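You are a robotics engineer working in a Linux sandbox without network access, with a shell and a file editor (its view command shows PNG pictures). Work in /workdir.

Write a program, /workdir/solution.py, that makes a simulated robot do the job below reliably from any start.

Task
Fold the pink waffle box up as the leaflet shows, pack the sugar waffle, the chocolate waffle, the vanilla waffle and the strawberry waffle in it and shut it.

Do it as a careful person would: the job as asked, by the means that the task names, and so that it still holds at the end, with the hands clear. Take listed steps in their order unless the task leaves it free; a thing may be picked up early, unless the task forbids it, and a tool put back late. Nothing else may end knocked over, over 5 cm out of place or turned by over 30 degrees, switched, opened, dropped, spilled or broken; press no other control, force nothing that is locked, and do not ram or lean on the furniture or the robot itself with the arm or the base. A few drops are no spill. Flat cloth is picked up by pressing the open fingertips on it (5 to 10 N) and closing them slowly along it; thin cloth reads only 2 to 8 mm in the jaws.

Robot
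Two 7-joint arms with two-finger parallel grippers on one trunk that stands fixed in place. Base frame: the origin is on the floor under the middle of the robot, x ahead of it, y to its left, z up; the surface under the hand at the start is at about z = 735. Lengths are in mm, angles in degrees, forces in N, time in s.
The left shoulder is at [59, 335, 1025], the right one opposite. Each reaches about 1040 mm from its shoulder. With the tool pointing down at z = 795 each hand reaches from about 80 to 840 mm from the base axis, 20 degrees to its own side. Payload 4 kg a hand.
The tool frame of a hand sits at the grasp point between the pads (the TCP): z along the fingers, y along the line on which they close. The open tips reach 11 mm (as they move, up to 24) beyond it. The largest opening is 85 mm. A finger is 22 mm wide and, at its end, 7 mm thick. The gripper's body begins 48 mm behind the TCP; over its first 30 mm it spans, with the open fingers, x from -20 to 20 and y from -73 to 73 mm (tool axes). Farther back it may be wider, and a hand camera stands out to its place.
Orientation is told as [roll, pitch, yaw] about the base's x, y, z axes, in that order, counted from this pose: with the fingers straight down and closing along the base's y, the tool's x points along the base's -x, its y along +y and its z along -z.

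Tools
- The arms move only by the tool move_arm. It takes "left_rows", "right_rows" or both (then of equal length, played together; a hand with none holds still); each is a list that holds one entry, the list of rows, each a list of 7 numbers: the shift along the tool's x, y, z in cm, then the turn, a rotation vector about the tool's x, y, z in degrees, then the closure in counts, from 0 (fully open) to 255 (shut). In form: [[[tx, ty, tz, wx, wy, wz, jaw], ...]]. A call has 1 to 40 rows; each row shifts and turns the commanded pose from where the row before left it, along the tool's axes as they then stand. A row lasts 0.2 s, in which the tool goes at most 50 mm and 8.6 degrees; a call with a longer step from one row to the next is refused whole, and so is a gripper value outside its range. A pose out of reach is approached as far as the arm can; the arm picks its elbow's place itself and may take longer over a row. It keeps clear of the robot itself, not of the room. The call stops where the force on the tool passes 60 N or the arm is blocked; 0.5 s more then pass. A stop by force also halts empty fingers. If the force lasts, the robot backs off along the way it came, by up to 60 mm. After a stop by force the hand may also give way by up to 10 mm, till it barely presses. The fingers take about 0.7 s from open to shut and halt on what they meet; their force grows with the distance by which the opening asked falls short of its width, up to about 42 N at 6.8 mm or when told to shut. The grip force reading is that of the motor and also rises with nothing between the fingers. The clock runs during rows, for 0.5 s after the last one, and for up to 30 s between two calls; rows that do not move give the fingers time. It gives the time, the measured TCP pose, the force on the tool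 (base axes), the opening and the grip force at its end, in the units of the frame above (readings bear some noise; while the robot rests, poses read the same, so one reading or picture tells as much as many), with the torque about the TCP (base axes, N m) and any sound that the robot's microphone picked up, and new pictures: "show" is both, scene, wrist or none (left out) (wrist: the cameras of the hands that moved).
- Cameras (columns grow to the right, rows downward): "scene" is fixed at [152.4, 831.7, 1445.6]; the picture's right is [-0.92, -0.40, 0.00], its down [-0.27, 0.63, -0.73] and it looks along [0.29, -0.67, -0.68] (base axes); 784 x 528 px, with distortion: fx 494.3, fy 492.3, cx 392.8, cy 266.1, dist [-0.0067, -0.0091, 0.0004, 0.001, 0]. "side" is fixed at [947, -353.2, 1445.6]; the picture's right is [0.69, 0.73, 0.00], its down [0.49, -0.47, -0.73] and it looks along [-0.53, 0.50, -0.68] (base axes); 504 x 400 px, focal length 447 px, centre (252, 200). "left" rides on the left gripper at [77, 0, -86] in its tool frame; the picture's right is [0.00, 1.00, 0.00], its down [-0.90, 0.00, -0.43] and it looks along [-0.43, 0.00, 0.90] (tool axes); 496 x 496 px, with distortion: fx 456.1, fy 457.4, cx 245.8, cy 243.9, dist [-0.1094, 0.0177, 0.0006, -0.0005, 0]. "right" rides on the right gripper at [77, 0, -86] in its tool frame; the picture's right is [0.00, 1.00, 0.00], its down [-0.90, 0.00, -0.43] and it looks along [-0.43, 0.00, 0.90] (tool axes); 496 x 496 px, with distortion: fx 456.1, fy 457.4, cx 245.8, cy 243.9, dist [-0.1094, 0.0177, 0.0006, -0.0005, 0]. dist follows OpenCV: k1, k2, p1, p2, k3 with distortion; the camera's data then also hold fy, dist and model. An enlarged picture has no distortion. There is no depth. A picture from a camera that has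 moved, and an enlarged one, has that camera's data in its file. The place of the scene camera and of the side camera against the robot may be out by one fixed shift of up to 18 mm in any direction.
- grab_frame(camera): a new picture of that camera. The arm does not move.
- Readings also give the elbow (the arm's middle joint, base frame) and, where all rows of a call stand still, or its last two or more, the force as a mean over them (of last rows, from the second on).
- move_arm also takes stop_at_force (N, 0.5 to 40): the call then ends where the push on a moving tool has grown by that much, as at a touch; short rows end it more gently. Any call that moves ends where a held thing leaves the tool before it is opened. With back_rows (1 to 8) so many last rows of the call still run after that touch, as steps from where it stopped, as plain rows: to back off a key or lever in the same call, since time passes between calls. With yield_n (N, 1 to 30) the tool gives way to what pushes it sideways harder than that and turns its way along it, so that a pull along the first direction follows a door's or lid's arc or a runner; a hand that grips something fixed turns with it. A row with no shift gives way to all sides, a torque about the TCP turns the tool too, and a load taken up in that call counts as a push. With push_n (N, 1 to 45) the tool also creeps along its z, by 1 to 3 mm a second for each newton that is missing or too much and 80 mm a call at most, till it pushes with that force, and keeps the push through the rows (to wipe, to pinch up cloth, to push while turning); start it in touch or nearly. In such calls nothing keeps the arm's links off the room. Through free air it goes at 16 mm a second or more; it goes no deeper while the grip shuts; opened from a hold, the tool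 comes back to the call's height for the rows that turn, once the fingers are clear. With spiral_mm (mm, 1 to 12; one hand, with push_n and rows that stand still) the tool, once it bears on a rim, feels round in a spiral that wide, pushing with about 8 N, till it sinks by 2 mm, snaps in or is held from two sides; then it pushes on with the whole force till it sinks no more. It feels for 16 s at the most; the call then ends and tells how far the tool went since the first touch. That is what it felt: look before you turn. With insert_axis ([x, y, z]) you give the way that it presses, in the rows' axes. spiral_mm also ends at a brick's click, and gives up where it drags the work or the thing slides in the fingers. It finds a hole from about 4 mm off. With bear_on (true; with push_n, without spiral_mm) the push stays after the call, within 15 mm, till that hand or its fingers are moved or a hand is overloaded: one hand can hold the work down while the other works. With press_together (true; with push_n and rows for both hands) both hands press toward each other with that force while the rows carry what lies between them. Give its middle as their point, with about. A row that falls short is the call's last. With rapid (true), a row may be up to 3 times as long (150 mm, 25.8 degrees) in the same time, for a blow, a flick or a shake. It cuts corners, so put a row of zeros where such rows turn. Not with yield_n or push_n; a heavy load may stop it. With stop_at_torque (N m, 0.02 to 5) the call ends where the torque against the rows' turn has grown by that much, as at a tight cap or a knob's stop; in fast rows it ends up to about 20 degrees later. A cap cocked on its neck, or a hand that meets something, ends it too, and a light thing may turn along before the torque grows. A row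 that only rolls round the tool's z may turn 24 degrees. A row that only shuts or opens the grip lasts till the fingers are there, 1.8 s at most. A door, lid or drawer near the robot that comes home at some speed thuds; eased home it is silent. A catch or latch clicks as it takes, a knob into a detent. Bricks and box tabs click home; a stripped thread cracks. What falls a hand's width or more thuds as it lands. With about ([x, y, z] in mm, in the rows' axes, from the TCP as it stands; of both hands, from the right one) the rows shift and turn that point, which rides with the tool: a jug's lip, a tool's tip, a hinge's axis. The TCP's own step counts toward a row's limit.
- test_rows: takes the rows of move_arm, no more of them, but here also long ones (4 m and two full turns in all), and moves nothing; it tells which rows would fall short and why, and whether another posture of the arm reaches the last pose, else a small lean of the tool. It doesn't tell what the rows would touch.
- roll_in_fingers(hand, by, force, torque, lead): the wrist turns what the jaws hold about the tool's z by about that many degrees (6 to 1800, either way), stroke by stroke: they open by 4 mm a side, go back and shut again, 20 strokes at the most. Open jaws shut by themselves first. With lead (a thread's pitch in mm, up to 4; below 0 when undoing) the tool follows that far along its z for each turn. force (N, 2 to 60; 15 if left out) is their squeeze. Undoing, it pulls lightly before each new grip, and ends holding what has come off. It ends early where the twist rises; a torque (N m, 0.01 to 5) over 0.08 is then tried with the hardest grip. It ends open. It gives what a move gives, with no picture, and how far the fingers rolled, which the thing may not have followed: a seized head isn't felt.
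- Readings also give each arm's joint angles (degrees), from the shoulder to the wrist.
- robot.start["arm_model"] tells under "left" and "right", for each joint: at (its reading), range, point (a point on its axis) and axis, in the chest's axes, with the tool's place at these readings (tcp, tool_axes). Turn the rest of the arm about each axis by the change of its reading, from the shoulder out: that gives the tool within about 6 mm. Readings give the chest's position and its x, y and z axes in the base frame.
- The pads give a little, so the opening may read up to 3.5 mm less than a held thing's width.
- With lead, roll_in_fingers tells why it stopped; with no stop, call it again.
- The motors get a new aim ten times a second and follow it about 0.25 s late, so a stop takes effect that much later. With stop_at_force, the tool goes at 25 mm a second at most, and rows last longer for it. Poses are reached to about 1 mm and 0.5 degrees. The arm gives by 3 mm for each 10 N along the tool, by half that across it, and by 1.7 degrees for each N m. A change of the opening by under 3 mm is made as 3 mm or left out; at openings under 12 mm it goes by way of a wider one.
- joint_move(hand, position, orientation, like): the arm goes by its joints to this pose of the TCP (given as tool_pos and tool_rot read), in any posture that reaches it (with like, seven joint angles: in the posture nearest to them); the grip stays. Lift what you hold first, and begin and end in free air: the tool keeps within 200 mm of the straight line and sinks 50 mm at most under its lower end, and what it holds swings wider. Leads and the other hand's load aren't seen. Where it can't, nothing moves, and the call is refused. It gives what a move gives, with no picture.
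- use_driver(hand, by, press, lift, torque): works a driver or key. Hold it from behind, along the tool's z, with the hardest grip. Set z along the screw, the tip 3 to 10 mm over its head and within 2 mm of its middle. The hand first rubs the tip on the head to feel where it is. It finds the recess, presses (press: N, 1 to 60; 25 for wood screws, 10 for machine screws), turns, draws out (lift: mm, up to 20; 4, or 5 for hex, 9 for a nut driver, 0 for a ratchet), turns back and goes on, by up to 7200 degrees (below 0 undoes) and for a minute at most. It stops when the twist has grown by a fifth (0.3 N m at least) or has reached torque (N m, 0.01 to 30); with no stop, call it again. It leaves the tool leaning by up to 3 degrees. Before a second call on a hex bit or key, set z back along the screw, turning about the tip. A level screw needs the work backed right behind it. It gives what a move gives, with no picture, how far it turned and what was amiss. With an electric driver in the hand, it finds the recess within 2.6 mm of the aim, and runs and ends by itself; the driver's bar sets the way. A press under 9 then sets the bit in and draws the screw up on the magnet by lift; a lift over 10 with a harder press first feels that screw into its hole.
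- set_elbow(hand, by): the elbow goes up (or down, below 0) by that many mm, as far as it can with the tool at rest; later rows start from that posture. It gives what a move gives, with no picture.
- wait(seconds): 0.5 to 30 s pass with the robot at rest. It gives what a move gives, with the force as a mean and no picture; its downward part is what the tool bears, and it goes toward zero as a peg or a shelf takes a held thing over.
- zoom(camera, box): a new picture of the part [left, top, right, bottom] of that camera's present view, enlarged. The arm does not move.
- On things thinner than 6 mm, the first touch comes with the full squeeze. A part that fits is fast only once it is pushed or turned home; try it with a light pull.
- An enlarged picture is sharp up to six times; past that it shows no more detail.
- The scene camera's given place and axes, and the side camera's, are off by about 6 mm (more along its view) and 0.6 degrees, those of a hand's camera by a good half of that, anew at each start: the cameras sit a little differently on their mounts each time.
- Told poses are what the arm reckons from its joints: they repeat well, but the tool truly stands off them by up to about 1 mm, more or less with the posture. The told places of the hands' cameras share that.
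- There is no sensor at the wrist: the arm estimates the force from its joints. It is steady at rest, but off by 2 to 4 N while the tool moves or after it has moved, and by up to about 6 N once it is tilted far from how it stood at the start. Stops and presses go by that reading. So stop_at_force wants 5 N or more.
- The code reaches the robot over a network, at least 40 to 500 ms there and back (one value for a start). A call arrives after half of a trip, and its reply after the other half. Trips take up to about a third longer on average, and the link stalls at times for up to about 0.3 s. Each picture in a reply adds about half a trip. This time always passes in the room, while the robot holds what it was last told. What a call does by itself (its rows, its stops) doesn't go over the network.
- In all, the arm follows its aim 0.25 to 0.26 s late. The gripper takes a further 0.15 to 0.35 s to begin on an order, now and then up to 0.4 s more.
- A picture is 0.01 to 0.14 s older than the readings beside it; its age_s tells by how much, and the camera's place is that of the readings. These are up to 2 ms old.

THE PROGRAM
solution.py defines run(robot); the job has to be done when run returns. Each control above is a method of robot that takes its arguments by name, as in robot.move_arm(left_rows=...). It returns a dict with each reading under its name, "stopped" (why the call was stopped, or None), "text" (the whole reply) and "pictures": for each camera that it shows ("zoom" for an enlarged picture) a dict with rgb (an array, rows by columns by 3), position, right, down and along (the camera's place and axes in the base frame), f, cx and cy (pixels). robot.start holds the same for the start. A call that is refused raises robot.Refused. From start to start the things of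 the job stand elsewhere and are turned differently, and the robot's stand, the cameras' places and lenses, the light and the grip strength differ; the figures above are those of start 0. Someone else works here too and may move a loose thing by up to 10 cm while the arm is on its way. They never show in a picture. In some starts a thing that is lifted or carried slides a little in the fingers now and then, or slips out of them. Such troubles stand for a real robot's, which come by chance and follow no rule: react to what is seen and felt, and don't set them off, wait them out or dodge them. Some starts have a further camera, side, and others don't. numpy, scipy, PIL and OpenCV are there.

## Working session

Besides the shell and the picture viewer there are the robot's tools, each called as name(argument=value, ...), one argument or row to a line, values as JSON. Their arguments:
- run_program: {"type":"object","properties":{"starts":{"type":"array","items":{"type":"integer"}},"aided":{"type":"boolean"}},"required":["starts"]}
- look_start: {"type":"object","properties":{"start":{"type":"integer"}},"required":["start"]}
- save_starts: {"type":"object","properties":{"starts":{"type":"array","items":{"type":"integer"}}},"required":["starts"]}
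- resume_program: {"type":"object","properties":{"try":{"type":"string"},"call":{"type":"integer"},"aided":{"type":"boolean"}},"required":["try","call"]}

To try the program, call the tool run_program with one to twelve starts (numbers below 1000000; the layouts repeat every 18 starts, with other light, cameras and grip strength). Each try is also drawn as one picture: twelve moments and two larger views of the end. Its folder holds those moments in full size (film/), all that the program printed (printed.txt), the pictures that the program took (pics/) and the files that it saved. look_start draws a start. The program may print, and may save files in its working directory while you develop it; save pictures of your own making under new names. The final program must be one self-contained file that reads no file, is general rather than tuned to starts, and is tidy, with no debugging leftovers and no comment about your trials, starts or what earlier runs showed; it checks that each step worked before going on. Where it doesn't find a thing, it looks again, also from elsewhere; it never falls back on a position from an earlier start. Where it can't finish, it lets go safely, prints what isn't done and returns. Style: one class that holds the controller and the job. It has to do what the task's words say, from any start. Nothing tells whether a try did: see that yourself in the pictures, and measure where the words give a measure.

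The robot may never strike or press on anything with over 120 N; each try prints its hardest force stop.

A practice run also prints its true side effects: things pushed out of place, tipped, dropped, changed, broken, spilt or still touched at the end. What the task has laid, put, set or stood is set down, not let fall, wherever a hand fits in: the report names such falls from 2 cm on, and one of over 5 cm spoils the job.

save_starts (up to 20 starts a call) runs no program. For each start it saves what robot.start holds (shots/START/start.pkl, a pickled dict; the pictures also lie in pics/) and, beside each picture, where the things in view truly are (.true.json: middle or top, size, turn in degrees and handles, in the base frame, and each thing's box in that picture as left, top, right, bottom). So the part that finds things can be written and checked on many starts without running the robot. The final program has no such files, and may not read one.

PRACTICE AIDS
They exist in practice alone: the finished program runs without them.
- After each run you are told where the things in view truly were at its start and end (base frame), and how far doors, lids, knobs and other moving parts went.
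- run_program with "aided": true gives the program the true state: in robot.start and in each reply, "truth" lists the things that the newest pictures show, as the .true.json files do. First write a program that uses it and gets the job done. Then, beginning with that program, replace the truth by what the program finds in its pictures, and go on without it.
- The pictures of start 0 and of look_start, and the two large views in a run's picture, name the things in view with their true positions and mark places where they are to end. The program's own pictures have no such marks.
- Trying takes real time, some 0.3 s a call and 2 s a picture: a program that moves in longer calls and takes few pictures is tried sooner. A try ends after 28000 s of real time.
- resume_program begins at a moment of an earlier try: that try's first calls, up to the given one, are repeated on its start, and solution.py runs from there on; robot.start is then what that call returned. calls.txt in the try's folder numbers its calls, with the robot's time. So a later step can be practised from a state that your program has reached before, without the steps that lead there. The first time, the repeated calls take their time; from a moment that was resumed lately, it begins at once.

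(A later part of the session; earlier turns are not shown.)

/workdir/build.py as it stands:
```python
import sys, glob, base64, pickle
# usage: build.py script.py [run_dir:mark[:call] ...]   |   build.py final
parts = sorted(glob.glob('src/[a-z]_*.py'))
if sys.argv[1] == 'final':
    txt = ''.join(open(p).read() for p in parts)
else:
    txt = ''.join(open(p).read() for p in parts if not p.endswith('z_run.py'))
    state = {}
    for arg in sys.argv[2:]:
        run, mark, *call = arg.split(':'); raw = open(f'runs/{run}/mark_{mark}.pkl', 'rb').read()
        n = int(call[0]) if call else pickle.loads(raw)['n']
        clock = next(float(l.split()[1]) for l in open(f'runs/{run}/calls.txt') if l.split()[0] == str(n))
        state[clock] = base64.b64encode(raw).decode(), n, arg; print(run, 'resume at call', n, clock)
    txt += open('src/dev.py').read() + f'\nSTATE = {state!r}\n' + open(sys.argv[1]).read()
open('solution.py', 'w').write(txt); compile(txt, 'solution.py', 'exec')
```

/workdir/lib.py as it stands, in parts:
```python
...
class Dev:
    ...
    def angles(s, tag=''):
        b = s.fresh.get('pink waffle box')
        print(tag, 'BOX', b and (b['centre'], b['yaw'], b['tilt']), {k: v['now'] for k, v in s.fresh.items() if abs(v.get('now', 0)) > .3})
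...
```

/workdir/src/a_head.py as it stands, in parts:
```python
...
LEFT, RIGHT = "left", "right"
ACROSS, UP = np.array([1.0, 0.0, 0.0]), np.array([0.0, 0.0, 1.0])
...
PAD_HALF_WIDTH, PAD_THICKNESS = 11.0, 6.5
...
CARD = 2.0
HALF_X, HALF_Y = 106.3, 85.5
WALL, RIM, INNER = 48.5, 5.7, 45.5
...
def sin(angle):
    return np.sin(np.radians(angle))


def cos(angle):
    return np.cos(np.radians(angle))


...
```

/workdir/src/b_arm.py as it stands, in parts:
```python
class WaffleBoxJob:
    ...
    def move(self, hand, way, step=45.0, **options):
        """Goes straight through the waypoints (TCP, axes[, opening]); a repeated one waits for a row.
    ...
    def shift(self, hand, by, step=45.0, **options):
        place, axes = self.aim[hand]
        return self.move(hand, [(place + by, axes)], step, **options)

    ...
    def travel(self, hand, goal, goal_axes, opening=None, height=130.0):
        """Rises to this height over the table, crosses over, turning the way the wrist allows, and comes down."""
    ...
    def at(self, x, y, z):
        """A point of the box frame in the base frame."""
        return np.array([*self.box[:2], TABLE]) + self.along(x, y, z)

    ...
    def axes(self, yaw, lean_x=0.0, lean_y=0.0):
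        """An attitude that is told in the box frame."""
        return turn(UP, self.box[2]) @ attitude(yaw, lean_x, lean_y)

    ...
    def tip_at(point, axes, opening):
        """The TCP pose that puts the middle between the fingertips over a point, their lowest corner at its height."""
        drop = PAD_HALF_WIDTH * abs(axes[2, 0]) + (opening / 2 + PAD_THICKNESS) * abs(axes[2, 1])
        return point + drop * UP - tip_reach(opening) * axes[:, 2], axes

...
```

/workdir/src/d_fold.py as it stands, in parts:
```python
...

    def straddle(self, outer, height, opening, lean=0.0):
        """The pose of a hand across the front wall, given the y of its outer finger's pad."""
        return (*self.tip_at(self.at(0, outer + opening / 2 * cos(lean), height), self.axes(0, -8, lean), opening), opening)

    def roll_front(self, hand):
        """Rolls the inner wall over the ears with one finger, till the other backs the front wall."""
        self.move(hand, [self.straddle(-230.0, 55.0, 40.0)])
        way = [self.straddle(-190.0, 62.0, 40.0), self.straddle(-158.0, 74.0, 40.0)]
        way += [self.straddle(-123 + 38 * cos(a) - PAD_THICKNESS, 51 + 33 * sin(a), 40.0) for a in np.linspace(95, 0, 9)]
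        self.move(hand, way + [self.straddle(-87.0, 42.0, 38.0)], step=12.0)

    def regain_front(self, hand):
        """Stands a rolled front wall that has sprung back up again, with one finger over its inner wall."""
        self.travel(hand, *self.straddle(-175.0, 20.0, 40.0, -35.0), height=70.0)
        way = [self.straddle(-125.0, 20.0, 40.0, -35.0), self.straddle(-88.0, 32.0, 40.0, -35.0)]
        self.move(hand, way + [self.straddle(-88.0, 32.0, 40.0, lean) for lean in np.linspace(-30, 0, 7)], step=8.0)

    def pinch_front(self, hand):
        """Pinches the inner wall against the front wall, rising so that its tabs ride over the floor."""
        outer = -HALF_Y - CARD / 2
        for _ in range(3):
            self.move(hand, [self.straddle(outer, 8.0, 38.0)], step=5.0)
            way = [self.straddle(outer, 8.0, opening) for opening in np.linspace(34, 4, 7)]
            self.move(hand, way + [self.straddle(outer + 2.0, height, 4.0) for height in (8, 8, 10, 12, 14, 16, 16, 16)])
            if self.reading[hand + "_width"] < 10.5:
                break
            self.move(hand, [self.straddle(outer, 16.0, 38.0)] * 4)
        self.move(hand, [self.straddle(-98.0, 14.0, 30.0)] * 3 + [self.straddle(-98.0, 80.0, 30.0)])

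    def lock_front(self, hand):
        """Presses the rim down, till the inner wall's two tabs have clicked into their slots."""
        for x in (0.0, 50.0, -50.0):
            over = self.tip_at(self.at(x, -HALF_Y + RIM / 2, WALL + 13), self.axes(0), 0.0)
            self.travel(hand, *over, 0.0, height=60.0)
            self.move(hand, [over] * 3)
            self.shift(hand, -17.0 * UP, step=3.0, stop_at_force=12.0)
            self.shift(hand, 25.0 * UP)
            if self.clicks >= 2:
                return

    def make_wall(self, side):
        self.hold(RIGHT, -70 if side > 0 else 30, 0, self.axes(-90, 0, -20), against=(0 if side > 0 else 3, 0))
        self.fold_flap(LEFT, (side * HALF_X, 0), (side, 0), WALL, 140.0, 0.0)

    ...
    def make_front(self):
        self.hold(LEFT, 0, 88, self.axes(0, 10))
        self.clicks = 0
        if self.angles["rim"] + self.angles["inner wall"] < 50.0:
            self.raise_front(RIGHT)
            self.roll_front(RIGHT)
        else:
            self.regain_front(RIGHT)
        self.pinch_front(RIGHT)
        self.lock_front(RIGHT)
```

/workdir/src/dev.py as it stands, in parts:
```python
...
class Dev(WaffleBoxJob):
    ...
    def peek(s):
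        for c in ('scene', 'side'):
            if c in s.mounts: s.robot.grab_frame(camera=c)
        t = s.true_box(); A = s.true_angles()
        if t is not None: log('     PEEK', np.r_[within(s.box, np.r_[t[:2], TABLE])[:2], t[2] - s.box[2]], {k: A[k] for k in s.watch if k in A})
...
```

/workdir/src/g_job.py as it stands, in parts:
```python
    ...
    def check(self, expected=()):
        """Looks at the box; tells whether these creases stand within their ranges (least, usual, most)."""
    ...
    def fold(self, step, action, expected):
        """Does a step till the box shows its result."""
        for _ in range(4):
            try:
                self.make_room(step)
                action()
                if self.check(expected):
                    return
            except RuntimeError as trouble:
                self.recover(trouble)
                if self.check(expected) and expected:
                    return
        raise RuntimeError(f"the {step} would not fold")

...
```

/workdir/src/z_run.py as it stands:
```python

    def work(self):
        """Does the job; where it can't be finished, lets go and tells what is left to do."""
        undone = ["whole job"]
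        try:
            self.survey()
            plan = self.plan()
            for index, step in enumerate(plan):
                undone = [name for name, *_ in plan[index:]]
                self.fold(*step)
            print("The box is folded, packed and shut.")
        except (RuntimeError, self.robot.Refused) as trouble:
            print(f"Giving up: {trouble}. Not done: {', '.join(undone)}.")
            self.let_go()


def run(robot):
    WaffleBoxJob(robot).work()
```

```bash
cd /workdir; awk '/MARK front ears/{f=1} /MARK front wall/{exit} f{print}' runs/037_start110/log.txt | grep -v " l tip\|^ *>" | cut -c1-200 | sed -n '3,17p'
cat > exp.py <<'E'
def script(j):
    j.watch = ('front wall', 'rim', 'inner wall')
    j.now = 'front wall'; j.opening = {LEFT: 85.0, RIGHT: 4.0}; j.inlid = True; j.peeks = ('front wall',)
    outer = -HALF_Y - CARD / 2
    j.peek()
    for z in (10., 6., 2., -2.):
        j.move(RIGHT, [j.straddle(outer + 2.0, z, 4.0)] * 2, step=4.0)
        if j.clicks >= 2 and z < 5: break
    j.move(RIGHT, [j.straddle(outer + 2.0, 8.0, 4.0)], step=4.0)
    j.move(RIGHT, [j.straddle(-98.0, 10.0, 30.0)] * 3 + [j.straddle(-98.0, 80.0, 30.0)])
E
python3 build.py exp.py 037_start109:front_ears:163 037_start112:front_ears:164 037_start113:front_ears:165
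```

```text
== #146 front wall ok=True box [482.7 219.9  -0.3] err [ 0.6 -1.5  0. ] len 2830 wood [0 0 0 0]  cpu0.6
== #153 front wall ok=True box [482.8 219.9  -0.3] err [ 0.6 -1.5  0. ] len 2695 wood [0 0 0 0]  cpu0.5
#154 234s r tip [  -0.6 -206.5    5.8] lag [ 0.6  0.3 -0.8] att [-86   1   0] F [-0.2  0.2  1.3] w60.3 g0.1 q [ 30  52 -15  84  16  47  43] gap296 
#155 236s r tip [  -0.2 -206.5    0.6] lag [ 0.2  0.3 -5.6] att [-86   1   0] F [-0.5 -1.1  1.8] w60.3 g0.1 q [ 30  53 -15  84  16  46  43] gap296 touch
#156 238s r tip [   0.3 -199.3    0.3] lag [-0.3  5.4 -0.1] att [-86   1   0] F [ -0.8 -11.2   5.4] w60.3 g0.1 q [ 31  53 -15  82  16  47  42] gap288 
#157 239s r tip [   0.4 -199.4    0.2] lag [-0.4  2.5  0. ] att [-86   1   0] F [-0.4 -7.8  4.1] w60.3 g0.6 q [ 31  53 -15  83  16  47  42] gap289 
#158 245s r tip [   0.5 -103.8   80.7] lag [-0.5  0.1 -1.9] att [-90   0   0] F [-0.3 -3.9  3.8] w60.3 g0.8 q [ 40  54 -15  63  13  65  35] gap196 
#160 251s r tip [  -0.  -210.3   53.8] lag [-0.1 -1.2  1.2] att [-90   0   0] F [0.4 0.8 1.1] w60.3 g0.0 q [ 30  47 -15  84  14  51  40] gap301 
#161 254s r tip [   0.3 -209.6   55.6] lag [-0.4 -0.4  0.9] att [ 0 -8  0] F [ 0.6 -0.1  0. ] w40.5 g0.0 q [ 22  48 -34  91  41  49 107] gap302 
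#162 258s r tip [  0.8 -63.4  52.6] lag [-0.8 -4.4 -8.7] att [ 0 -8  0] F [-1.4 -1.7 14.2] w40.5 g5.8 q [ 38  59 -33  64  39  62 106] gap160 
#163 261s r tip [  1.  -62.4  53.5] lag [ -1.   -5.4 -43.8] att [ 0 -8  1] F [-1.9 -4.2  7.2] w39.2 g1.3 q [ 39  59 -32  63  39  64 106] gap155 STOP stopped in row 7 (right hand): the force on the too
#164 262s r tip [  2.4 -55.9  36.9] lag [ -2.  -25.1 -19.3] att [ 0 -9 -4] F [ 0.7 -2.   3. ] w8.0 g0.1 q [ 37  58 -32  68  40  56 104] gap157 STOP stopped in row 6 (right hand): the held thing left t
#165 265s r tip [  1.2 -72.5  30.1] lag [ -0.9  -9.5 -12.6] att [ 0 -9 -1] F [ 1.4  8.3 18.1] w9.7 g20.8 q [ 37  58 -32  69  40  57 104] gap168 
#166 266s r tip [ -1.3 -83.3  80.1] lag [1.3 0.2 1.5] att [ 0 -8  0] F [ 0.2 -0.6 -0.8] w30.4 g0.1 q [ 36  55 -33  67  38  64 106] gap178 
#167 268s r tip [ -0.3 -83.7  60.3] lag [0.4 1.  1.2] att [0 0 0] F [-0.2 -0.8 -0.7] w0.0 g24.1 q [ 33  60 -36  60  33  69 113] gap174 
037_start109 resume at call 163 283.9
037_start112 resume at call 164 308.2
037_start113 resume at call 165 272.0
```

resume_program(
  try="037_start109",
  call=163,
  aided=true,
)

```text
start 109: the program ran to its end; ended at 294 s after 20 calls; force stops 0; side effects: waffle box is still touched; waffle box back is still touched; waffle box lid is still touched; picture: runs/038_start109/film.png
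truly, at the start (base frame, mm): pink waffle box middle [380.0, 149.0, 736.0], turned -6.0 degrees; sugar waffle middle [392.0, -152.0, 749.0], turned 135.0 degrees; pink waffle box inside top [380.0, 150.0, 737.0], turned -6.0 degrees; chocolate waffle middle [336.0, -204.0, 749.0], turned 130.0 degrees; vanilla waffle middle [470.0, -235.0, 749.0], turned 132.0 degrees; strawberry waffle middle [415.0, -287.0, 749.0], turned 136.0 degrees; pink waffle box right side middle [510.0, 136.0, 736.0], turned to 0.0 degrees (shut 90.0, open 0.0); pink waffle box right front ear middle [498.0, 24.0, 736.0], turned to -0.0 degrees (shut 90.0, open 0.0); waffle box leaflet middle [738.0, 118.0, 868.0], turned -92.0 degrees; pink waffle box right back ear middle [521.0, 244.0, 736.0], turned to 0.0 degrees (shut 90.0, open 0.0); pink waffle box front wall middle [368.0, 39.0, 736.0], turned to -0.0 degrees (shut 90.0, open 0.0); pink waffle box wall top middle [366.0, 13.0, 736.0], turned to -0.0 degrees (shut 90.0, open 0.0); waffle tray middle [403.0, -219.0, 741.0], turned 43.0 degrees; pink waffle box inner wall middle [363.0, -14.0, 736.0], turned to -0.0 degrees (shut 90.0, open 0.0); pink waffle box back wall middle [391.0, 258.0, 736.0], turned to -0.0 degrees (shut 90.0, open 0.0); pink waffle box right lid wing middle [523.0, 354.0, 736.0], turned to 0.0 degrees (shut 90.0, open 0.0)
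truly, at the end (base frame, mm): pink waffle box middle [466.0, 179.0, 736.0], turned -3.0 degrees; sugar waffle middle [392.0, -152.0, 749.0], turned 135.0 degrees; pink waffle box inside top [466.0, 180.0, 737.0], turned -3.0 degrees; chocolate waffle middle [336.0, -204.0, 749.0], turned 130.0 degrees; vanilla waffle middle [470.0, -235.0, 749.0], turned 132.0 degrees; strawberry waffle middle [415.0, -287.0, 749.0], turned 136.0 degrees; pink waffle box back wall middle [471.0, 289.0, 736.0], turned to -0.0 degrees (shut 90.0, open 0.0); pink waffle box wall top middle [462.0, 96.0, 786.0], turned to 73.6 degrees (shut 90.0, open 0.0); pink waffle box right back ear middle [550.0, 260.0, 761.0], turned to 86.2 degrees (shut 90.0, open 0.0); pink waffle box inner wall middle [463.0, 99.0, 763.0], turned to 105.2 degrees (shut 90.0, open 0.0); pink waffle box left back ear middle [390.0, 267.0, 761.0], turned to 86.0 degrees (shut 90.0, open 0.0); pink waffle box front wall middle [462.0, 93.0, 761.0], turned to 89.6 degrees (shut 90.0, open 0.0); pink waffle box right front ear middle [540.0, 93.0, 761.0], turned to 89.6 degrees (shut 90.0, open 0.0); pink waffle box lid middle [476.0, 394.0, 736.0], turned to 0.0 degrees (shut 90.0, open 0.0); pink waffle box right side middle [573.0, 174.0, 761.0], turned to 88.6 degrees (shut 90.0, open 0.0); pink waffle box left side middle [359.0, 184.0, 761.0], turned to 88.6 degrees (shut 90.0, open 0.0)
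truly, parts that move: pink waffle box right side turns from 90 (shut) to 0 (open) degrees: 0 at the start, 0 to 139.5 on the way, 88.6 at the end; pink waffle box right front ear turns from 90 (shut) to 0 (open) degrees: -0 at the start, -7.5 to 146.3 on the way, 89.6 at the end; pink waffle box right back ear turns from 90 (shut) to 0 (open) degrees: 0 at the start, -7.5 to 148.4 on the way, 86.2 at the end; pink waffle box front wall turns from 90 (shut) to 0 (open) degrees: -0 at the start, -0 to 90.7 on the way, 89.6 at the end; pink waffle box wall top turns from 90 (shut) to 0 (open) degrees: -0 at the start, -0 to 89.9 on the way, 73.6 at the end; pink waffle box inner wall turns from 90 (shut) to 0 (open) degrees: -0 at the start, -0 to 108.1 on the way, 105.2 at the end; pink waffle box back wall turns from 90 (shut) to 0 (open) degrees: -0 at the start, -0 to 1.2 on the way, -0 at the end; pink waffle box right lid wing turns from 90 (shut) to 0 (open) degrees: 0 at the start, 0 to 0.1 on the way, 0.1 at the end
```

resume_program(
  try="037_start113",
  call=165,
  aided=true,
)

```text
start 113: the program ran to its end; ended at 282 s after 20 calls; force stops 0; side effects: waffle box is still touched; waffle box back is still touched; waffle box lid is still touched; picture: runs/039_start113/film.png
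truly, at the start (base frame, mm): pink waffle box middle [349.0, 253.0, 736.0], turned -7.0 degrees; sugar waffle middle [437.0, -159.0, 749.0], turned 55.0 degrees; pink waffle box inside top [350.0, 255.0, 737.0], turned -7.0 degrees; chocolate waffle middle [376.0, -114.0, 749.0], turned 50.0 degrees; vanilla waffle middle [369.0, -251.0, 749.0], turned 52.0 degrees; strawberry waffle middle [308.0, -206.0, 749.0], turned 56.0 degrees; pink waffle box right side middle [479.0, 237.0, 736.0], turned to 0.0 degrees (shut 90.0, open 0.0); pink waffle box right front ear middle [465.0, 126.0, 736.0], turned to -0.0 degrees (shut 90.0, open 0.0); waffle box leaflet middle [739.0, 102.0, 868.0], turned -87.0 degrees; pink waffle box right back ear middle [493.0, 345.0, 736.0], turned to 0.0 degrees (shut 90.0, open 0.0); pink waffle box front wall middle [336.0, 144.0, 736.0], turned to -0.0 degrees (shut 90.0, open 0.0); pink waffle box wall top middle [332.0, 117.0, 736.0], turned to -0.0 degrees (shut 90.0, open 0.0); pink waffle box inner wall middle [329.0, 91.0, 736.0], turned to -0.0 degrees (shut 90.0, open 0.0); waffle tray middle [372.0, -182.0, 741.0], turned -37.0 degrees; pink waffle box back wall middle [363.0, 362.0, 736.0], turned to -0.0 degrees (shut 90.0, open 0.0); pink waffle box right lid wing middle [497.0, 455.0, 736.0], turned to 0.0 degrees (shut 90.0, open 0.0)
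truly, at the end (base frame, mm): pink waffle box middle [464.0, 205.0, 736.0], turned 3.0 degrees; sugar waffle middle [437.0, -159.0, 749.0], turned 55.0 degrees; pink waffle box inside top [464.0, 206.0, 737.0], turned 3.0 degrees; chocolate waffle middle [376.0, -114.0, 749.0], turned 50.0 degrees; vanilla waffle middle [369.0, -251.0, 749.0], turned 52.0 degrees; strawberry waffle middle [308.0, -206.0, 749.0], turned 56.0 degrees; pink waffle box back wall middle [459.0, 315.0, 736.0], turned to -0.0 degrees (shut 90.0, open 0.0); pink waffle box wall top middle [468.0, 122.0, 786.0], turned to 73.1 degrees (shut 90.0, open 0.0); pink waffle box inner wall middle [468.0, 125.0, 763.0], turned to 105.7 degrees (shut 90.0, open 0.0); pink waffle box right back ear middle [541.0, 293.0, 761.0], turned to 85.5 degrees (shut 90.0, open 0.0); pink waffle box front wall middle [468.0, 119.0, 761.0], turned to 89.7 degrees (shut 90.0, open 0.0); pink waffle box left back ear middle [380.0, 286.0, 761.0], turned to 84.7 degrees (shut 90.0, open 0.0); pink waffle box right front ear middle [546.0, 126.0, 761.0], turned to 89.6 degrees (shut 90.0, open 0.0); pink waffle box lid middle [454.0, 420.0, 736.0], turned to 0.0 degrees (shut 90.0, open 0.0); pink waffle box right side middle [571.0, 210.0, 761.0], turned to 88.6 degrees (shut 90.0, open 0.0); pink waffle box left side middle [358.0, 200.0, 761.0], turned to 88.6 degrees (shut 90.0, open 0.0)
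truly, parts that move: pink waffle box right side turns from 90 (shut) to 0 (open) degrees: 0 at the start, 0 to 139 on the way, 88.6 at the end; pink waffle box right front ear turns from 90 (shut) to 0 (open) degrees: -0 at the start, -6.7 to 144.9 on the way, 89.6 at the end; pink waffle box right back ear turns from 90 (shut) to 0 (open) degrees: 0 at the start, -6.7 to 147 on the way, 85.5 at the end; pink waffle box front wall turns from 90 (shut) to 0 (open) degrees: -0 at the start, -0 to 90.9 on the way, 89.7 at the end; pink waffle box wall top turns from 90 (shut) to 0 (open) degrees: -0 at the start, -0 to 93.4 on the way, 73.1 at the end; pink waffle box inner wall turns from 90 (shut) to 0 (open) degrees: -0 at the start, -0 to 108.1 on the way, 105.7 at the end; pink waffle box back wall turns from 90 (shut) to 0 (open) degrees: -0 at the start, -0 to 1.4 on the way, -0 at the end; pink waffle box right lid wing turns from 90 (shut) to 0 (open) degrees: 0 at the start, 0 to 0 on the way, 0 at the end
```

```bash
cd /workdir; for r in runs/038* runs/039*; do echo $r; grep -v "^ *>" $r/log.txt | sed 's/ q \[.*gap[0-9]*//' | cut -c1-150; done
```

```text
runs/038_start109
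     PEEK [-1.1 -4.1  0.1] {'front wall': 89.8, 'rim': 72.2, 'inner wall': 108.0}
#166 285s r tip [ -0.4 -86.   10.5] lag [0.4 3.3 0.9] att [ 0 -8  0] F [-3.4 -9.2 -5.6] w8.1 g20.1 
     PEEK [-0.2 -3.   0.4] {'front wall': 89.8, 'rim': 72.1, 'inner wall': 108.1}
#169 287s r tip [  0.1 -85.7   8.2] lag [-0.1  3.2 -0.7] att [ 0 -8  0] F [ -2.7 -10.   -3.5] w8.1 g20.6 
     PEEK [ 0.2 -2.4  0.5] {'front wall': 89.9, 'rim': 72.3, 'inner wall': 107.9}
#172 288s r tip [  0.3 -85.5   8. ] lag [-0.3  2.9 -4.5] att [ 0 -8  0] F [ -4.6 -11.7   2.9] w8.1 g19.8 
     PEEK [ 0.2 -2.4  0.5] {'front wall': 90.1, 'rim': 72.4, 'inner wall': 107.9}
#175 290s r tip [  0.3 -85.3   8. ] lag [-0.3  2.8 -8.5] att [ 0 -8  0] F [ -6.8 -12.9   9.9] w8.1 g20.5 
     PEEK [ 0.2 -2.4  0.5] {'front wall': 90.1, 'rim': 72.4, 'inner wall': 107.8}
#178 291s r tip [  0.5 -85.1   9.4] lag [-0.5  2.5  0.1] att [ 0 -8  0] F [-2.8 -8.5 -4.3] w8.1 g19.9 
     PEEK [ 0.2 -2.4  0.5] {'front wall': 89.8, 'rim': 72.4, 'inner wall': 107.9}
#181 294s r tip [  2.  -78.7  86.9] lag [-1.8 -3.8 -5.3] att [ 0 -9 -1] F [0.  0.  0.6] w29.9 g0.1 
     PEEK [ 0.2 -2.   0.5] {'front wall': 89.6, 'rim': 73.6, 'inner wall': 105.2}
runs/039_start113
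     PEEK [0.3 0.3 0.3] {'front wall': 89.8, 'rim': 72.2, 'inner wall': 108.1}
#168 273s r tip [  0.6 -82.7  12.2] lag [-0.6  0.2 -0.7] att [ 0 -8  0] F [ 3.1  0.8 -5. ] w7.9 g17.8 
     PEEK [0.3 0.1 0.2] {'front wall': 89.8, 'rim': 72.2, 'inner wall': 108.0}
#171 275s r tip [  0.4 -83.2  10.2] lag [-0.3  0.8 -2.7] att [ 0 -8  0] F [ 3.6  0.1 -1.3] w7.9 g17.6 
     PEEK [0.1 0.1 0.2] {'front wall': 89.8, 'rim': 72.4, 'inner wall': 107.8}
#174 276s r tip [  0.5 -83.1  10.2] lag [-0.3  0.8 -6.7] att [ 0 -8  0] F [ 2.2 -1.8  6.1] w7.9 g17.6 
     PEEK [0.1 0.1 0.2] {'front wall': 89.8, 'rim': 72.5, 'inner wall': 107.8}
#177 277s r tip [  0.4 -83.1  10.2] lag [ -0.2   0.8 -10.7] att [ 0 -8  0] F [ 0.5 -3.9 12.5] w7.9 g17.3 
     PEEK [0.1 0.1 0.2] {'front wall': 89.8, 'rim': 72.6, 'inner wall': 107.7}
#180 279s r tip [  0.4 -83.2  10.3] lag [-0.2  0.8 -0.8] att [ 0 -8  0] F [ 4.8  1.3 -2.8] w7.9 g17.1 
     PEEK [-0.1  0.1  0.1] {'front wall': 89.8, 'rim': 72.6, 'inner wall': 107.6}
#183 282s r tip [ -0.  -83.5  84.6] lag [ 0.1  0.7 -3.1] att [ 0 -8  0] F [-1.1  1.2  0.7] w29.9 g0.1 
     PEEK [-0.1  0.1  0.1] {'front wall': 89.7, 'rim': 73.1, 'inner wall': 105.7}
```

```bash
cd /workdir; cat > exp.py <<'E'
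def script(j):
    j.watch = ('front wall', 'rim', 'inner wall')
    j.now = 'front wall'; j.opening = {LEFT: 85.0, RIGHT: 0.0}; j.inlid = True; j.peeks = ('front wall',)
    j.peek()
    for z in (52., 47., 42., 37., 32., 27.):
        j.move(RIGHT, [j.tip_at(j.at(0, -HALF_Y + RIM / 2, z), j.axes(0), 0.0)] * 2, step=4.0)
        if j.clicks >= 2: break
    j.shift(RIGHT, 35 * UP)
E
python3 build.py exp.py 037_start109:front_ears:166 037_start112:front_ears:167 037_start113:front_ears:168
```

```text
037_start109 resume at call 166 288.9
037_start112 resume at call 167 314.2
037_start113 resume at call 168 276.9
```

resume_program(
  try="037_start113",
  call=168,
  aided=true,
)

```text
start 113: the program ran to its end; ended at 288 s after 23 calls; force stops 0; side effects: waffle box is still touched; waffle box back is still touched; waffle box lid is still touched; picture: runs/040_start113/film.png
truly, at the start (base frame, mm): pink waffle box middle [349.0, 253.0, 736.0], turned -7.0 degrees; sugar waffle middle [437.0, -159.0, 749.0], turned 55.0 degrees; pink waffle box inside top [350.0, 255.0, 737.0], turned -7.0 degrees; chocolate waffle middle [376.0, -114.0, 749.0], turned 50.0 degrees; vanilla waffle middle [369.0, -251.0, 749.0], turned 52.0 degrees; strawberry waffle middle [308.0, -206.0, 749.0], turned 56.0 degrees; pink waffle box right side middle [479.0, 237.0, 736.0], turned to 0.0 degrees (shut 90.0, open 0.0); pink waffle box right front ear middle [465.0, 126.0, 736.0], turned to -0.0 degrees (shut 90.0, open 0.0); waffle box leaflet middle [739.0, 102.0, 868.0], turned -87.0 degrees; pink waffle box right back ear middle [493.0, 345.0, 736.0], turned to 0.0 degrees (shut 90.0, open 0.0); pink waffle box front wall middle [336.0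, 144.0, 736.0], turned to -0.0 degrees (shut 90.0, open 0.0); pink waffle box wall top middle [332.0, 117.0, 736.0], turned to -0.0 degrees (shut 90.0, open 0.0); pink waffle box inner wall middle [329.0, 91.0, 736.0], turned to -0.0 degrees (shut 90.0, open 0.0); waffle tray middle [372.0, -182.0, 741.0], turned -37.0 degrees; pink waffle box back wall middle [363.0, 362.0, 736.0], turned to -0.0 degrees (shut 90.0, open 0.0); pink waffle box right lid wing middle [497.0, 455.0, 736.0], turned to 0.0 degrees (shut 90.0, open 0.0)
truly, at the end (base frame, mm): pink waffle box middle [465.0, 205.0, 736.0], turned 3.0 degrees; sugar waffle middle [437.0, -159.0, 749.0], turned 55.0 degrees; pink waffle box inside top [465.0, 206.0, 737.0], turned 3.0 degrees; chocolate waffle middle [376.0, -114.0, 749.0], turned 50.0 degrees; vanilla waffle middle [369.0, -251.0, 749.0], turned 52.0 degrees; strawberry waffle middle [308.0, -206.0, 749.0], turned 56.0 degrees; pink waffle box back wall middle [459.0, 315.0, 736.0], turned to -0.0 degrees (shut 90.0, open 0.0); pink waffle box wall top middle [469.0, 122.0, 786.0], turned to 71.3 degrees (shut 90.0, open 0.0); pink waffle box inner wall middle [468.0, 126.0, 763.0], turned to 106.9 degrees (shut 90.0, open 0.0); pink waffle box front wall middle [469.0, 119.0, 761.0], turned to 89.6 degrees (shut 90.0, open 0.0); pink waffle box right back ear middle [541.0, 294.0, 761.0], turned to 85.5 degrees (shut 90.0, open 0.0); pink waffle box left back ear middle [380.0, 286.0, 761.0], turned to 84.7 degrees (shut 90.0, open 0.0); pink waffle box right front ear middle [546.0, 126.0, 761.0], turned to 89.6 degrees (shut 90.0, open 0.0); pink waffle box lid middle [454.0, 420.0, 736.0], turned to 0.1 degrees (shut 90.0, open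 0.0); pink waffle box right side middle [571.0, 210.0, 761.0], turned to 88.5 degrees (shut 90.0, open 0.0); pink waffle box left side middle [358.0, 200.0, 761.0], turned to 88.5 degrees (shut 90.0, open 0.0)
truly, parts that move: pink waffle box right side turns from 90 (shut) to 0 (open) degrees: 0 at the start, 0 to 88.6 on the way, 88.5 at the end; pink waffle box right front ear turns from 90 (shut) to 0 (open) degrees: -0 at the start, -0 to 90.8 on the way, 89.6 at the end; pink waffle box right back ear turns from 90 (shut) to 0 (open) degrees: 0 at the start, 0 to 85.5 on the way, 85.5 at the end; pink waffle box front wall turns from 90 (shut) to 0 (open) degrees: -0 at the start, -0 to 90.6 on the way, 89.6 at the end; pink waffle box wall top turns from 90 (shut) to 0 (open) degrees: -0 at the start, -0 to 72.2 on the way, 71.3 at the end; pink waffle box inner wall turns from 90 (shut) to 0 (open) degrees: -0 at the start, -0 to 108.1 on the way, 106.9 at the end; pink waffle box back wall turns from 90 (shut) to 0 (open) degrees: -0 at the start, -0 to 1.4 on the way, -0 at the end; pink waffle box right lid wing turns from 90 (shut) to 0 (open) degrees: 0 at the start, 0 to 0 on the way, 0 at the end
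```

```bash
cd /workdir; for r in runs/040*; do echo $r; grep -v "^ *>" $r/log.txt | sed 's/ q \[.*gap[0-9]*//' | cut -c1-150; done
```

```text
runs/040_start113
     PEEK [0.3 0.1 0.2] {'front wall': 89.7, 'rim': 71.1, 'inner wall': 107.2}
#171 279s r tip [  0.4 -82.5  52.6] lag [-0.3 -0.2 -0.6] att [0 0 0] F [2.2 0.5 3.3] w0.0 g27.9 
     PEEK [0.3 0.1 0.2] {'front wall': 89.7, 'rim': 71.2, 'inner wall': 107.2}
#174 280s r tip [  0.4 -82.4  52.3] lag [-0.3 -0.3 -5.3] att [0 0 0] F [ 0.7 -1.4 10.2] w0.0 g26.9 
     PEEK [0.3 0.1 0.2] {'front wall': 89.7, 'rim': 71.2, 'inner wall': 107.1}
#177 282s r tip [  0.4 -82.3  52.2] lag [ -0.3  -0.4 -10.2] att [0 0 0] F [-1.1 -3.9 17.9] w0.0 g27.2 
     PEEK [0.3 0.1 0.2] {'front wall': 89.8, 'rim': 71.2, 'inner wall': 107.0}
#180 283s r tip [  0.6 -81.6  52. ] lag [ -0.6  -1.  -15. ] att [0 0 0] F [-5.5 -5.  25.3] w0.0 g27.2 
     PEEK [0.3 0.1 0.2] {'front wall': 90.5, 'rim': 70.2, 'inner wall': 108.0}
#183 285s r tip [  0.6 -81.5  51.9] lag [ -0.6  -1.1 -19.9] att [0 0 0] F [-7.7 -7.7 33.1] w0.0 g27.1 
     PEEK [0.3 0.1 0.2] {'front wall': 90.6, 'rim': 70.2, 'inner wall': 108.0}
#186 286s r tip [  0.6 -81.5  51.9] lag [ -0.6  -1.1 -24.9] att [0 0 0] F [ -9.7 -10.2  40.8] w0.0 g25.0 
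     PEEK [0.3 0.5 0.2] {'front wall': 90.6, 'rim': 70.2, 'inner wall': 108.0}
#189 287s r tip [ -0.2 -83.   61.8] lag [0.  0.2 0.2] att [0 0 0] F [ 0.6 -1.2 -0.3] w0.0 g27.2 
     PEEK [0.3 0.5 0.2] {'front wall': 89.6, 'rim': 71.3, 'inner wall': 106.9}
```

```bash
cd /workdir; cat > exp.py <<'E'
def script(j):
    j.watch = ('front wall', 'rim', 'inner wall')
    j.now = 'front wall'; j.opening = {LEFT: 85.0, RIGHT: 0.0}; j.inlid = True; j.peeks = ('front wall',)
    mid = -HALF_Y + RIM / 2
    def pose(z, o): return j.straddle(mid - o / 2, z, o)
    j.move(RIGHT, [pose(62.0, 20.0)] * 3 + [pose(34.0, 20.0)], step=10.0)
    j.move(RIGHT, [pose(30.0, 20.0)] + [pose(z, 4.0) for z in (26., 22., 18., 14., 10., 6., 6.)])
    j.move(RIGHT, [(*j.pose(RIGHT), 4.0)] * 2 + [(*j.pose(RIGHT), 30.0)] * 4 + [pose(80.0, 30.0)])
    j.lock_front(RIGHT)
E
python3 build.py exp.py 037_start109:front_ears:166 037_start112:front_ears:167 037_start113:front_ears:168
```

```text
037_start109 resume at call 166 288.9
037_start112 resume at call 167 314.2
037_start113 resume at call 168 276.9
```

resume_program(
  try="037_start113",
  call=168,
  aided=true,
)

```text
start 113: the program ran to its end; ended at 291 s after 21 calls; force stops 0; side effects: waffle box is still touched; waffle box back is still touched; waffle box lid is still touched; picture: runs/041_start113/film.png
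truly, at the start (base frame, mm): pink waffle box middle [349.0, 253.0, 736.0], turned -7.0 degrees; sugar waffle middle [437.0, -159.0, 749.0], turned 55.0 degrees; pink waffle box inside top [350.0, 255.0, 737.0], turned -7.0 degrees; chocolate waffle middle [376.0, -114.0, 749.0], turned 50.0 degrees; vanilla waffle middle [369.0, -251.0, 749.0], turned 52.0 degrees; strawberry waffle middle [308.0, -206.0, 749.0], turned 56.0 degrees; pink waffle box right side middle [479.0, 237.0, 736.0], turned to 0.0 degrees (shut 90.0, open 0.0); pink waffle box right front ear middle [465.0, 126.0, 736.0], turned to -0.0 degrees (shut 90.0, open 0.0); waffle box leaflet middle [739.0, 102.0, 868.0], turned -87.0 degrees; pink waffle box right back ear middle [493.0, 345.0, 736.0], turned to 0.0 degrees (shut 90.0, open 0.0); pink waffle box front wall middle [336.0, 144.0, 736.0], turned to -0.0 degrees (shut 90.0, open 0.0); pink waffle box wall top middle [332.0, 117.0, 736.0], turned to -0.0 degrees (shut 90.0, open 0.0); pink waffle box inner wall middle [329.0, 91.0, 736.0], turned to -0.0 degrees (shut 90.0, open 0.0); waffle tray middle [372.0, -182.0, 741.0], turned -37.0 degrees; pink waffle box back wall middle [363.0, 362.0, 736.0], turned to -0.0 degrees (shut 90.0, open 0.0); pink waffle box right lid wing middle [497.0, 455.0, 736.0], turned to 0.0 degrees (shut 90.0, open 0.0)
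truly, at the end (base frame, mm): pink waffle box middle [465.0, 205.0, 736.0], turned 3.0 degrees; sugar waffle middle [437.0, -159.0, 749.0], turned 55.0 degrees; pink waffle box inside top [464.0, 206.0, 737.0], turned 3.0 degrees; chocolate waffle middle [376.0, -114.0, 749.0], turned 50.0 degrees; vanilla waffle middle [369.0, -251.0, 749.0], turned 52.0 degrees; strawberry waffle middle [308.0, -206.0, 749.0], turned 56.0 degrees; pink waffle box back wall middle [459.0, 315.0, 736.0], turned to -0.0 degrees (shut 90.0, open 0.0); pink waffle box wall top middle [469.0, 122.0, 785.0], turned to 83.5 degrees (shut 90.0, open 0.0); pink waffle box inner wall middle [468.0, 125.0, 762.0], turned to 95.6 degrees (shut 90.0, open 0.0); pink waffle box front wall middle [469.0, 119.0, 761.0], turned to 89.4 degrees (shut 90.0, open 0.0); pink waffle box right back ear middle [541.0, 294.0, 761.0], turned to 85.5 degrees (shut 90.0, open 0.0); pink waffle box left back ear middle [380.0, 286.0, 761.0], turned to 84.7 degrees (shut 90.0, open 0.0); pink waffle box right front ear middle [546.0, 126.0, 761.0], turned to 89.6 degrees (shut 90.0, open 0.0); pink waffle box lid middle [454.0, 420.0, 736.0], turned to 0.1 degrees (shut 90.0, open 0.0); pink waffle box right side middle [571.0, 210.0, 761.0], turned to 88.9 degrees (shut 90.0, open 0.0); pink waffle box left side middle [358.0, 200.0, 761.0], turned to 88.9 degrees (shut 90.0, open 0.0)
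truly, parts that move: pink waffle box right side turns from 90 (shut) to 0 (open) degrees: 0 at the start, 0 to 88.9 on the way, 88.9 at the end; pink waffle box right front ear turns from 90 (shut) to 0 (open) degrees: -0 at the start, -0 to 90.3 on the way, 89.6 at the end; pink waffle box right back ear turns from 90 (shut) to 0 (open) degrees: 0 at the start, 0 to 85.5 on the way, 85.5 at the end; pink waffle box front wall turns from 90 (shut) to 0 (open) degrees: -0 at the start, -0 to 90.3 on the way, 89.4 at the end; pink waffle box wall top turns from 90 (shut) to 0 (open) degrees: -0 at the start, -0 to 83.5 on the way, 83.5 at the end; pink waffle box inner wall turns from 90 (shut) to 0 (open) degrees: -0 at the start, -0 to 108.1 on the way, 95.6 at the end; pink waffle box back wall turns from 90 (shut) to 0 (open) degrees: -0 at the start, -0 to 1.4 on the way, -0 at the end; pink waffle box right lid wing turns from 90 (shut) to 0 (open) degrees: 0 at the start, 0 to 0 on the way, 0 at the end
```

```bash
cd /workdir; for r in runs/041*; do echo $r; grep -v "^ *>" $r/log.txt | sed 's/ q \[.*gap[0-9]*//' | cut -c1-150 | head -18; done
```

```text
runs/041_start113
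#169 279s r tip [  0.2 -83.   35.2] lag [-0.2  0.1  0.3] att [ 0 -8  0] F [-0.9 -1.8  0.6] w20.0 g0.1 
     PEEK [0.3 0.1 0.2] {'front wall': 89.7, 'rim': 71.1, 'inner wall': 107.2}
#172 281s r tip [  0.7 -82.6  19.1] lag [ -0.5  -0.2 -11.6] att [ 0 -9  0] F [-3.6 -6.3 17.6] w7.9 g13.8 
     PEEK [0.3 0.1 0.2] {'front wall': 90.3, 'rim': 79.7, 'inner wall': 100.8}
#175 284s r tip [ -0.1 -82.7  81. ] lag [ 0.1 -0.1  0.6] att [ 0 -8  0] F [-0.4 -0.4 -0.5] w30.4 g0.0 
     PEEK [0.3 0.1 0.2] {'front wall': 89.5, 'rim': 79.9, 'inner wall': 99.1}
#178 286s r tip [ -0.2 -82.8  61.3] lag [0.  0.1 0.2] att [0 0 0] F [-0.  -0.9  1.1] w0.0 g26.4 
     PEEK [0.3 0.1 0.2] {'front wall': 89.5, 'rim': 79.9, 'inner wall': 99.1}
#181 288s r tip [ -0.1 -82.8  61.6] lag [ 0.   0.1 -0.1] att [0 0 0] F [ 0.1 -0.9  1.1] w0.0 g25.9 
     PEEK [0.3 0.1 0.2] {'front wall': 89.5, 'rim': 79.9, 'inner wall': 99.1}
#184 290s r tip [  0.2 -81.7  51.1] lag [-0.2 -0.9 -6.6] att [0 0 0] F [-1.7 -1.4 10.5] w0.0 g25.0 
     HEARD click, click
     PEEK [0.3 0.1 0.2] {'front wall': 90.2, 'rim': 83.4, 'inner wall': 95.7}
#187 291s r tip [ -0.3 -82.9  69. ] lag [0.2 0.1 0.5] att [0 0 0] F [ 0.9 -1.   0.3] w0.0 g26.4 
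     PEEK [0.3 0.1 0.2] {'front wall': 89.4, 'rim': 83.5, 'inner wall': 95.6}
```

```bash
cd /workdir; python3 - <<'E'
s=open('src/d_fold.py').read()
a=s.index('    def straddle'); b=s.index('    def make_wall')
s=s[:a]+'''    def straddle(self, outer, height, opening, lean=0.0):
        """The pose of a hand across the front wall, given the y of its outer finger's pad."""
        return (*self.tip_at(self.at(0, outer + opening / 2 * cos(lean), height), self.axes(0, -8, lean), opening), opening)

    def roll_front(self, hand):
        """Rolls the inner wall over the ears with one finger, till the other has come down outside the front wall."""
        self.move(hand, [self.straddle(-236.0, 55.0, 46.0)])
        way = [self.straddle(-196.0, 62.0, 46.0), self.straddle(-164.0, 74.0, 46.0)]
        way += [self.straddle(-129 + 38 * cos(a) - PAD_THICKNESS, 51 + 33 * sin(a), 46.0) for a in np.linspace(95, 0, 9)]
        self.move(hand, way, step=12.0)

    def regain_front(self, hand):
        """Stands a rolled front wall that has sprung back up again, with one finger over its inner wall."""
        self.travel(hand, *self.straddle(-175.0, 20.0, 40.0, -35.0), height=70.0)
        way = [self.straddle(-125.0, 20.0, 40.0, -35.0), self.straddle(-88.0, 32.0, 40.0, -35.0)]
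        self.move(hand, way + [self.straddle(-88.0, 32.0, 40.0, lean) for lean in np.linspace(-30, 0, 7)], step=8.0)

    def pinch_front(self, hand):
        """Pinches the inner wall against the front wall.

        First the hand rises, so that the tabs ride over the floor; then it pinches again as it sinks, so that they enter their slots.
        """
        outer = -HALF_Y - CARD / 2
        place, axes = self.aim[hand]
        way = [(np.r_[place[:2], self.straddle(outer, 36.0, 46.0)[0][2]], axes), self.straddle(outer, 30.0, 38.0)]
        for _ in range(3):
            if not self.move(hand, way + [self.straddle(outer, 8.0, 38.0)], step=5.0, stop_at_force=22.0):
                raise RuntimeError("the fingers met something at the front wall")
            way = [self.straddle(outer, 8.0, opening) for opening in np.linspace(34, 4, 7)]
            self.move(hand, way + [self.straddle(outer + 2.0, height, 4.0) for height in (8, 8, 10, 12, 14, 16, 16, 16)])
            if self.reading[hand + "_width"] < 10.5:
                break
            way = [self.straddle(outer, 16.0, 38.0)] * 4
        way = [self.straddle(outer - 6.0, height, 20.0) for height in (16, 16, 16, 16, 25, 34, 34, 30)]
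        self.move(hand, way + [self.straddle(outer + 2.0, height, 4.0) for height in (26, 22, 18, 14, 10, 6, 6)])
        place, axes = self.pose(hand)
        self.move(hand, [(place, axes)] * 2 + [(place, axes, 30.0)] * 4 + [self.straddle(outer - 11.0, 80.0, 30.0)])

    def lock_front(self, hand):
        """Presses the rim down, till the inner wall's two tabs have clicked into their slots."""
        over = self.tip_at(self.at(0, -HALF_Y + RIM / 2, WALL + 13), self.axes(0), 0.0)
        self.travel(hand, *over, 0.0, height=70.0)
        self.move(hand, [over] * 3)
        for depth in (17.0, 12.0):
            if self.clicks < 2:
                self.shift(hand, -depth * UP, step=3.0, stop_at_force=25.0)
        self.move(hand, [over], step=15.0)
        if self.clicks < 2:
            raise RuntimeError("the inner wall's tabs have not clicked home")

'''+s[b:]
s=s.replace('''        else:
            self.regain_front(RIGHT)
''','''        elif self.angles["front wall"] < 70.0:
            self.regain_front(RIGHT)
        else:
            self.travel(RIGHT, *self.straddle(-97.5, 62.0, 46.0), height=70.0)
''')
open('src/d_fold.py','w').write(s)
s=open('src/g_job.py').read()
s=s.replace('''                if self.check(expected) and expected:
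                    return
''','''                self.check(expected)
''')
open('src/g_job.py','w').write(s)
E
for k in 115 111; do echo "=== $k"; grep "^==\|PRINT\|DRAG" runs/037_start$k/log.txt | awk -v k=$k '(k==115 && / lid ok|PRINT/) || (k==111 && !/ok=True.*wood \[[0-9 ]*\]  cpu/)' | cut -c1-215 | head -16; done
```

```text
=== 115
== #467 lid ok=True box [483.3  46.   -0.1] err [-0.6  2.4  0.2] len 1800 wood [7 0 4 5] fwa=84/89.6 nwa=83/88.9 iwa=90/95.1 fwi=101/89.8 cpu0.6
== #480 lid ok=True box [482.9  44.9  -0.1] err [-1.   1.2  0.2] len 1525 wood [6 1 4 6] fwa=84/89.6 nwa=83/88.9 iwa=90/95.1 fwi=101/89.8 cpu0.6
== #541 lid ok=True box [481.2  47.9   0.1] err [-2.8  1.1  0.1] len 2510 wood [18  2  3  3] fwa=84/89.6 nwa=83/89.6 iwa=90/95.1 bwa=89/87.6 lid=111/94.7 fwi=101/89.8 flap=102/85.1 cpu1.8
== #548 lid ok=True box [482.9  47.4   0. ] err [-1.1  0.6  0. ] len 1240 wood [18  6  3  4] fwa=84/89.6 nwa=83/89.6 iwa=90/95.1 lid=111/94.7 fwi=101/89.8 flap=102/85.1 cpu0.5
== #561 lid ok=False box [481.1  47.6   0.9] err [-2.9  0.8  0.9] len 1335 wood [23  4  1  4] fwa=84/89.6 nwa=83/89.6 iwa=90/95.1 lid=111/94.6 fwi=101/89.8 flap=102/85.2 cpu0.6
PRINT Trying again: the box is not where it was.
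== #594 lid ok=False box [481.   48.    0.1] err [-3.   1.   0.1] len 2540 wood [20  2  2  3] fwa=84/89.6 nwa=83/89.6 iwa=90/95.1 bwa=89/87.6 lid=111/94.6 fwi=101/89.8 flap=102/85.2 cpu1.2
== #604 lid ok=True box [481.3  48.1   0.2] err [-2.7  1.1  0.2] len 2810 wood [17  2  3  3] fwa=84/89.6 nwa=83/89.6 iwa=90/95.1 bwa=89/87.6 lid=121/94.6 fwi=101/89.8 flap=105/85.2 cpu1.2
== #611 lid ok=True box [482.7  47.9   0.2] err [-1.3  0.9  0.2] len 1610 wood [18  0  5  3] fwa=84/89.6 nwa=83/89.6 iwa=90/95.1 lid=121/94.6 fwi=101/89.8 flap=105/85.2 cpu0.6
== #624 lid ok=True box [481.6  47.9   0.4] err [-2.4  0.9  0.4] len 1625 wood [19  3  4  3] fwa=84/89.6 nwa=83/89.6 iwa=90/95.1 lid=121/94.6 fwi=101/89.8 flap=105/85.2 cpu0.6
== #682 lid ok=True box [481.2  47.9   0.2] err [-2.8  1.1  0.2] len 2410 wood [18  2  3  3] fwa=84/89.6 nwa=83/89.6 iwa=90/95.1 bwa=89/87.6 lid=111/94.7 fwi=101/89.8 flap=101/85.1 cpu1.2
== #689 lid ok=False box [482.9  47.6   0.3] err [-1.1  0.8  0.3] len 1140 wood [20  0  4  4] fwa=84/89.6 nwa=83/89.6 iwa=90/95.1 lid=111/94.7 fwi=101/89.8 flap=101/85.1 cpu0.6
PRINT Trying again: the box is not where it was.
== #719 lid ok=False box [480.6  47.8   0.2] err [-3.4  1.   0.2] len 2495 wood [20  2  3  3] fwa=84/89.6 nwa=83/89.6 iwa=90/95.1 bwa=89/87.6 lid=110/94.7 fwi=101/89.8 flap=101/85.1 cpu1.2
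== #729 lid ok=True box [481.7  47.5   0.2] err [-2.3  0.7  0.2] len 2945 wood [17  2  3  3] fwa=84/89.6 nwa=83/89.6 iwa=90/95.1 bwa=89/87.6 lid=121/94.7 fwi=101/89.8 flap=105/85.1 cpu1.2
PRINT TROUBLE the lid would not fold
=== 111
== #45 far wall ok=True box [447.8 352.    8.9] err [ 0.1 -0.3 -0.1] len 4255 wood [0 0 0 0] fwa=83/81.9 cpu0.7
DRAG far wall [447.8 352.    8.9] -> [488. 252.   0.]
== #86 near wall ok=True box [488.6 253.5  -0.6] err [ 0.2 -0.7 -0.1] len 4930 wood [0 0 0 0] nwa=82/81.7 cpu0.7
== #113 back ears ok=True box [488.7 253.6  -0.7] err [ 0.1 -0.6 -0.2] len 4870 wood [0 0 0 0] fbe=85/? nbe=83/? cpu0.9
DRAG far wall [488.7 253.6  -0.7] -> [432. 292.   0.]
DRAG far wall [430.7 292.5  -0.1] -> [432. 292.   0.]
== #170 front ears ok=True box [431.4 292.4  -0.1] err [ 0.2 -0.6 -0.1] len 4720 wood [0 0 0 0] ffe=82/85.0 nfe=88/85.6 cpu0.9
DRAG far wall [431.4 292.4  -0.1] -> [432. 292.   0.]
DRAG far wall [431.8 291.5  -0.3] -> [432. 292.   0.]
== #236 front wall ok=True box [432.2 292.9  -0.3] err [ 0.2  0.5 -0.2] len 4395 wood [1 7 3 0] fwa=83/89.0 nwa=82/89.0 ffe=82/89.6 fwa=90/89.4 rim=90/82.8 iwa=90/96.3 cpu1.2
DRAG far wall [432.2 292.9  -0.3] -> [472. 138.  -3.]
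== #242 far wing ok=True box [432.4 292.4  -0.3] err [ 0.4 -0.  -0.1] len 3330 wood [ 1  0 12  0] fwa=83/89.0 nwa=82/89.0 ffe=82/89.6 rim=90/82.8 iwa=90/96.3 cpu0.6
== #251 far wing ok=True box [471.6 139.2  -3.3] err [-0.2  0.4 -0.1] len 3900 wood [1 7 4 0] fwa=83/89.5 nwa=82/89.0 ffe=82/89.6 rim=90/82.8 iwa=90/96.3 cpu0.5
== #257 far wing ok=True box [472.  138.3  -3.2] err [ 0.1 -0.6 -0.1] len 2670 wood [2 0 0 0] fwa=83/89.5 nwa=82/89.0 cpu0.5
== #264 far wing ok=True box [472.5 140.4  -3.3] err [ 0.4 -0.5 -0.1] len 2410 wood [1 0 0 0] fwa=83/89.5 nwa=82/89.0 cpu0.6
== #278 far wing ok=True box [472.4 140.4  -3.1] err [-0.   0.8 -0.1] len 3970 wood [1 7 4 0] fwa=83/89.5 nwa=82/88.9 rim=90/82.8 iwa=90/96.3 fwi=91/90.4 cpu0.7
```

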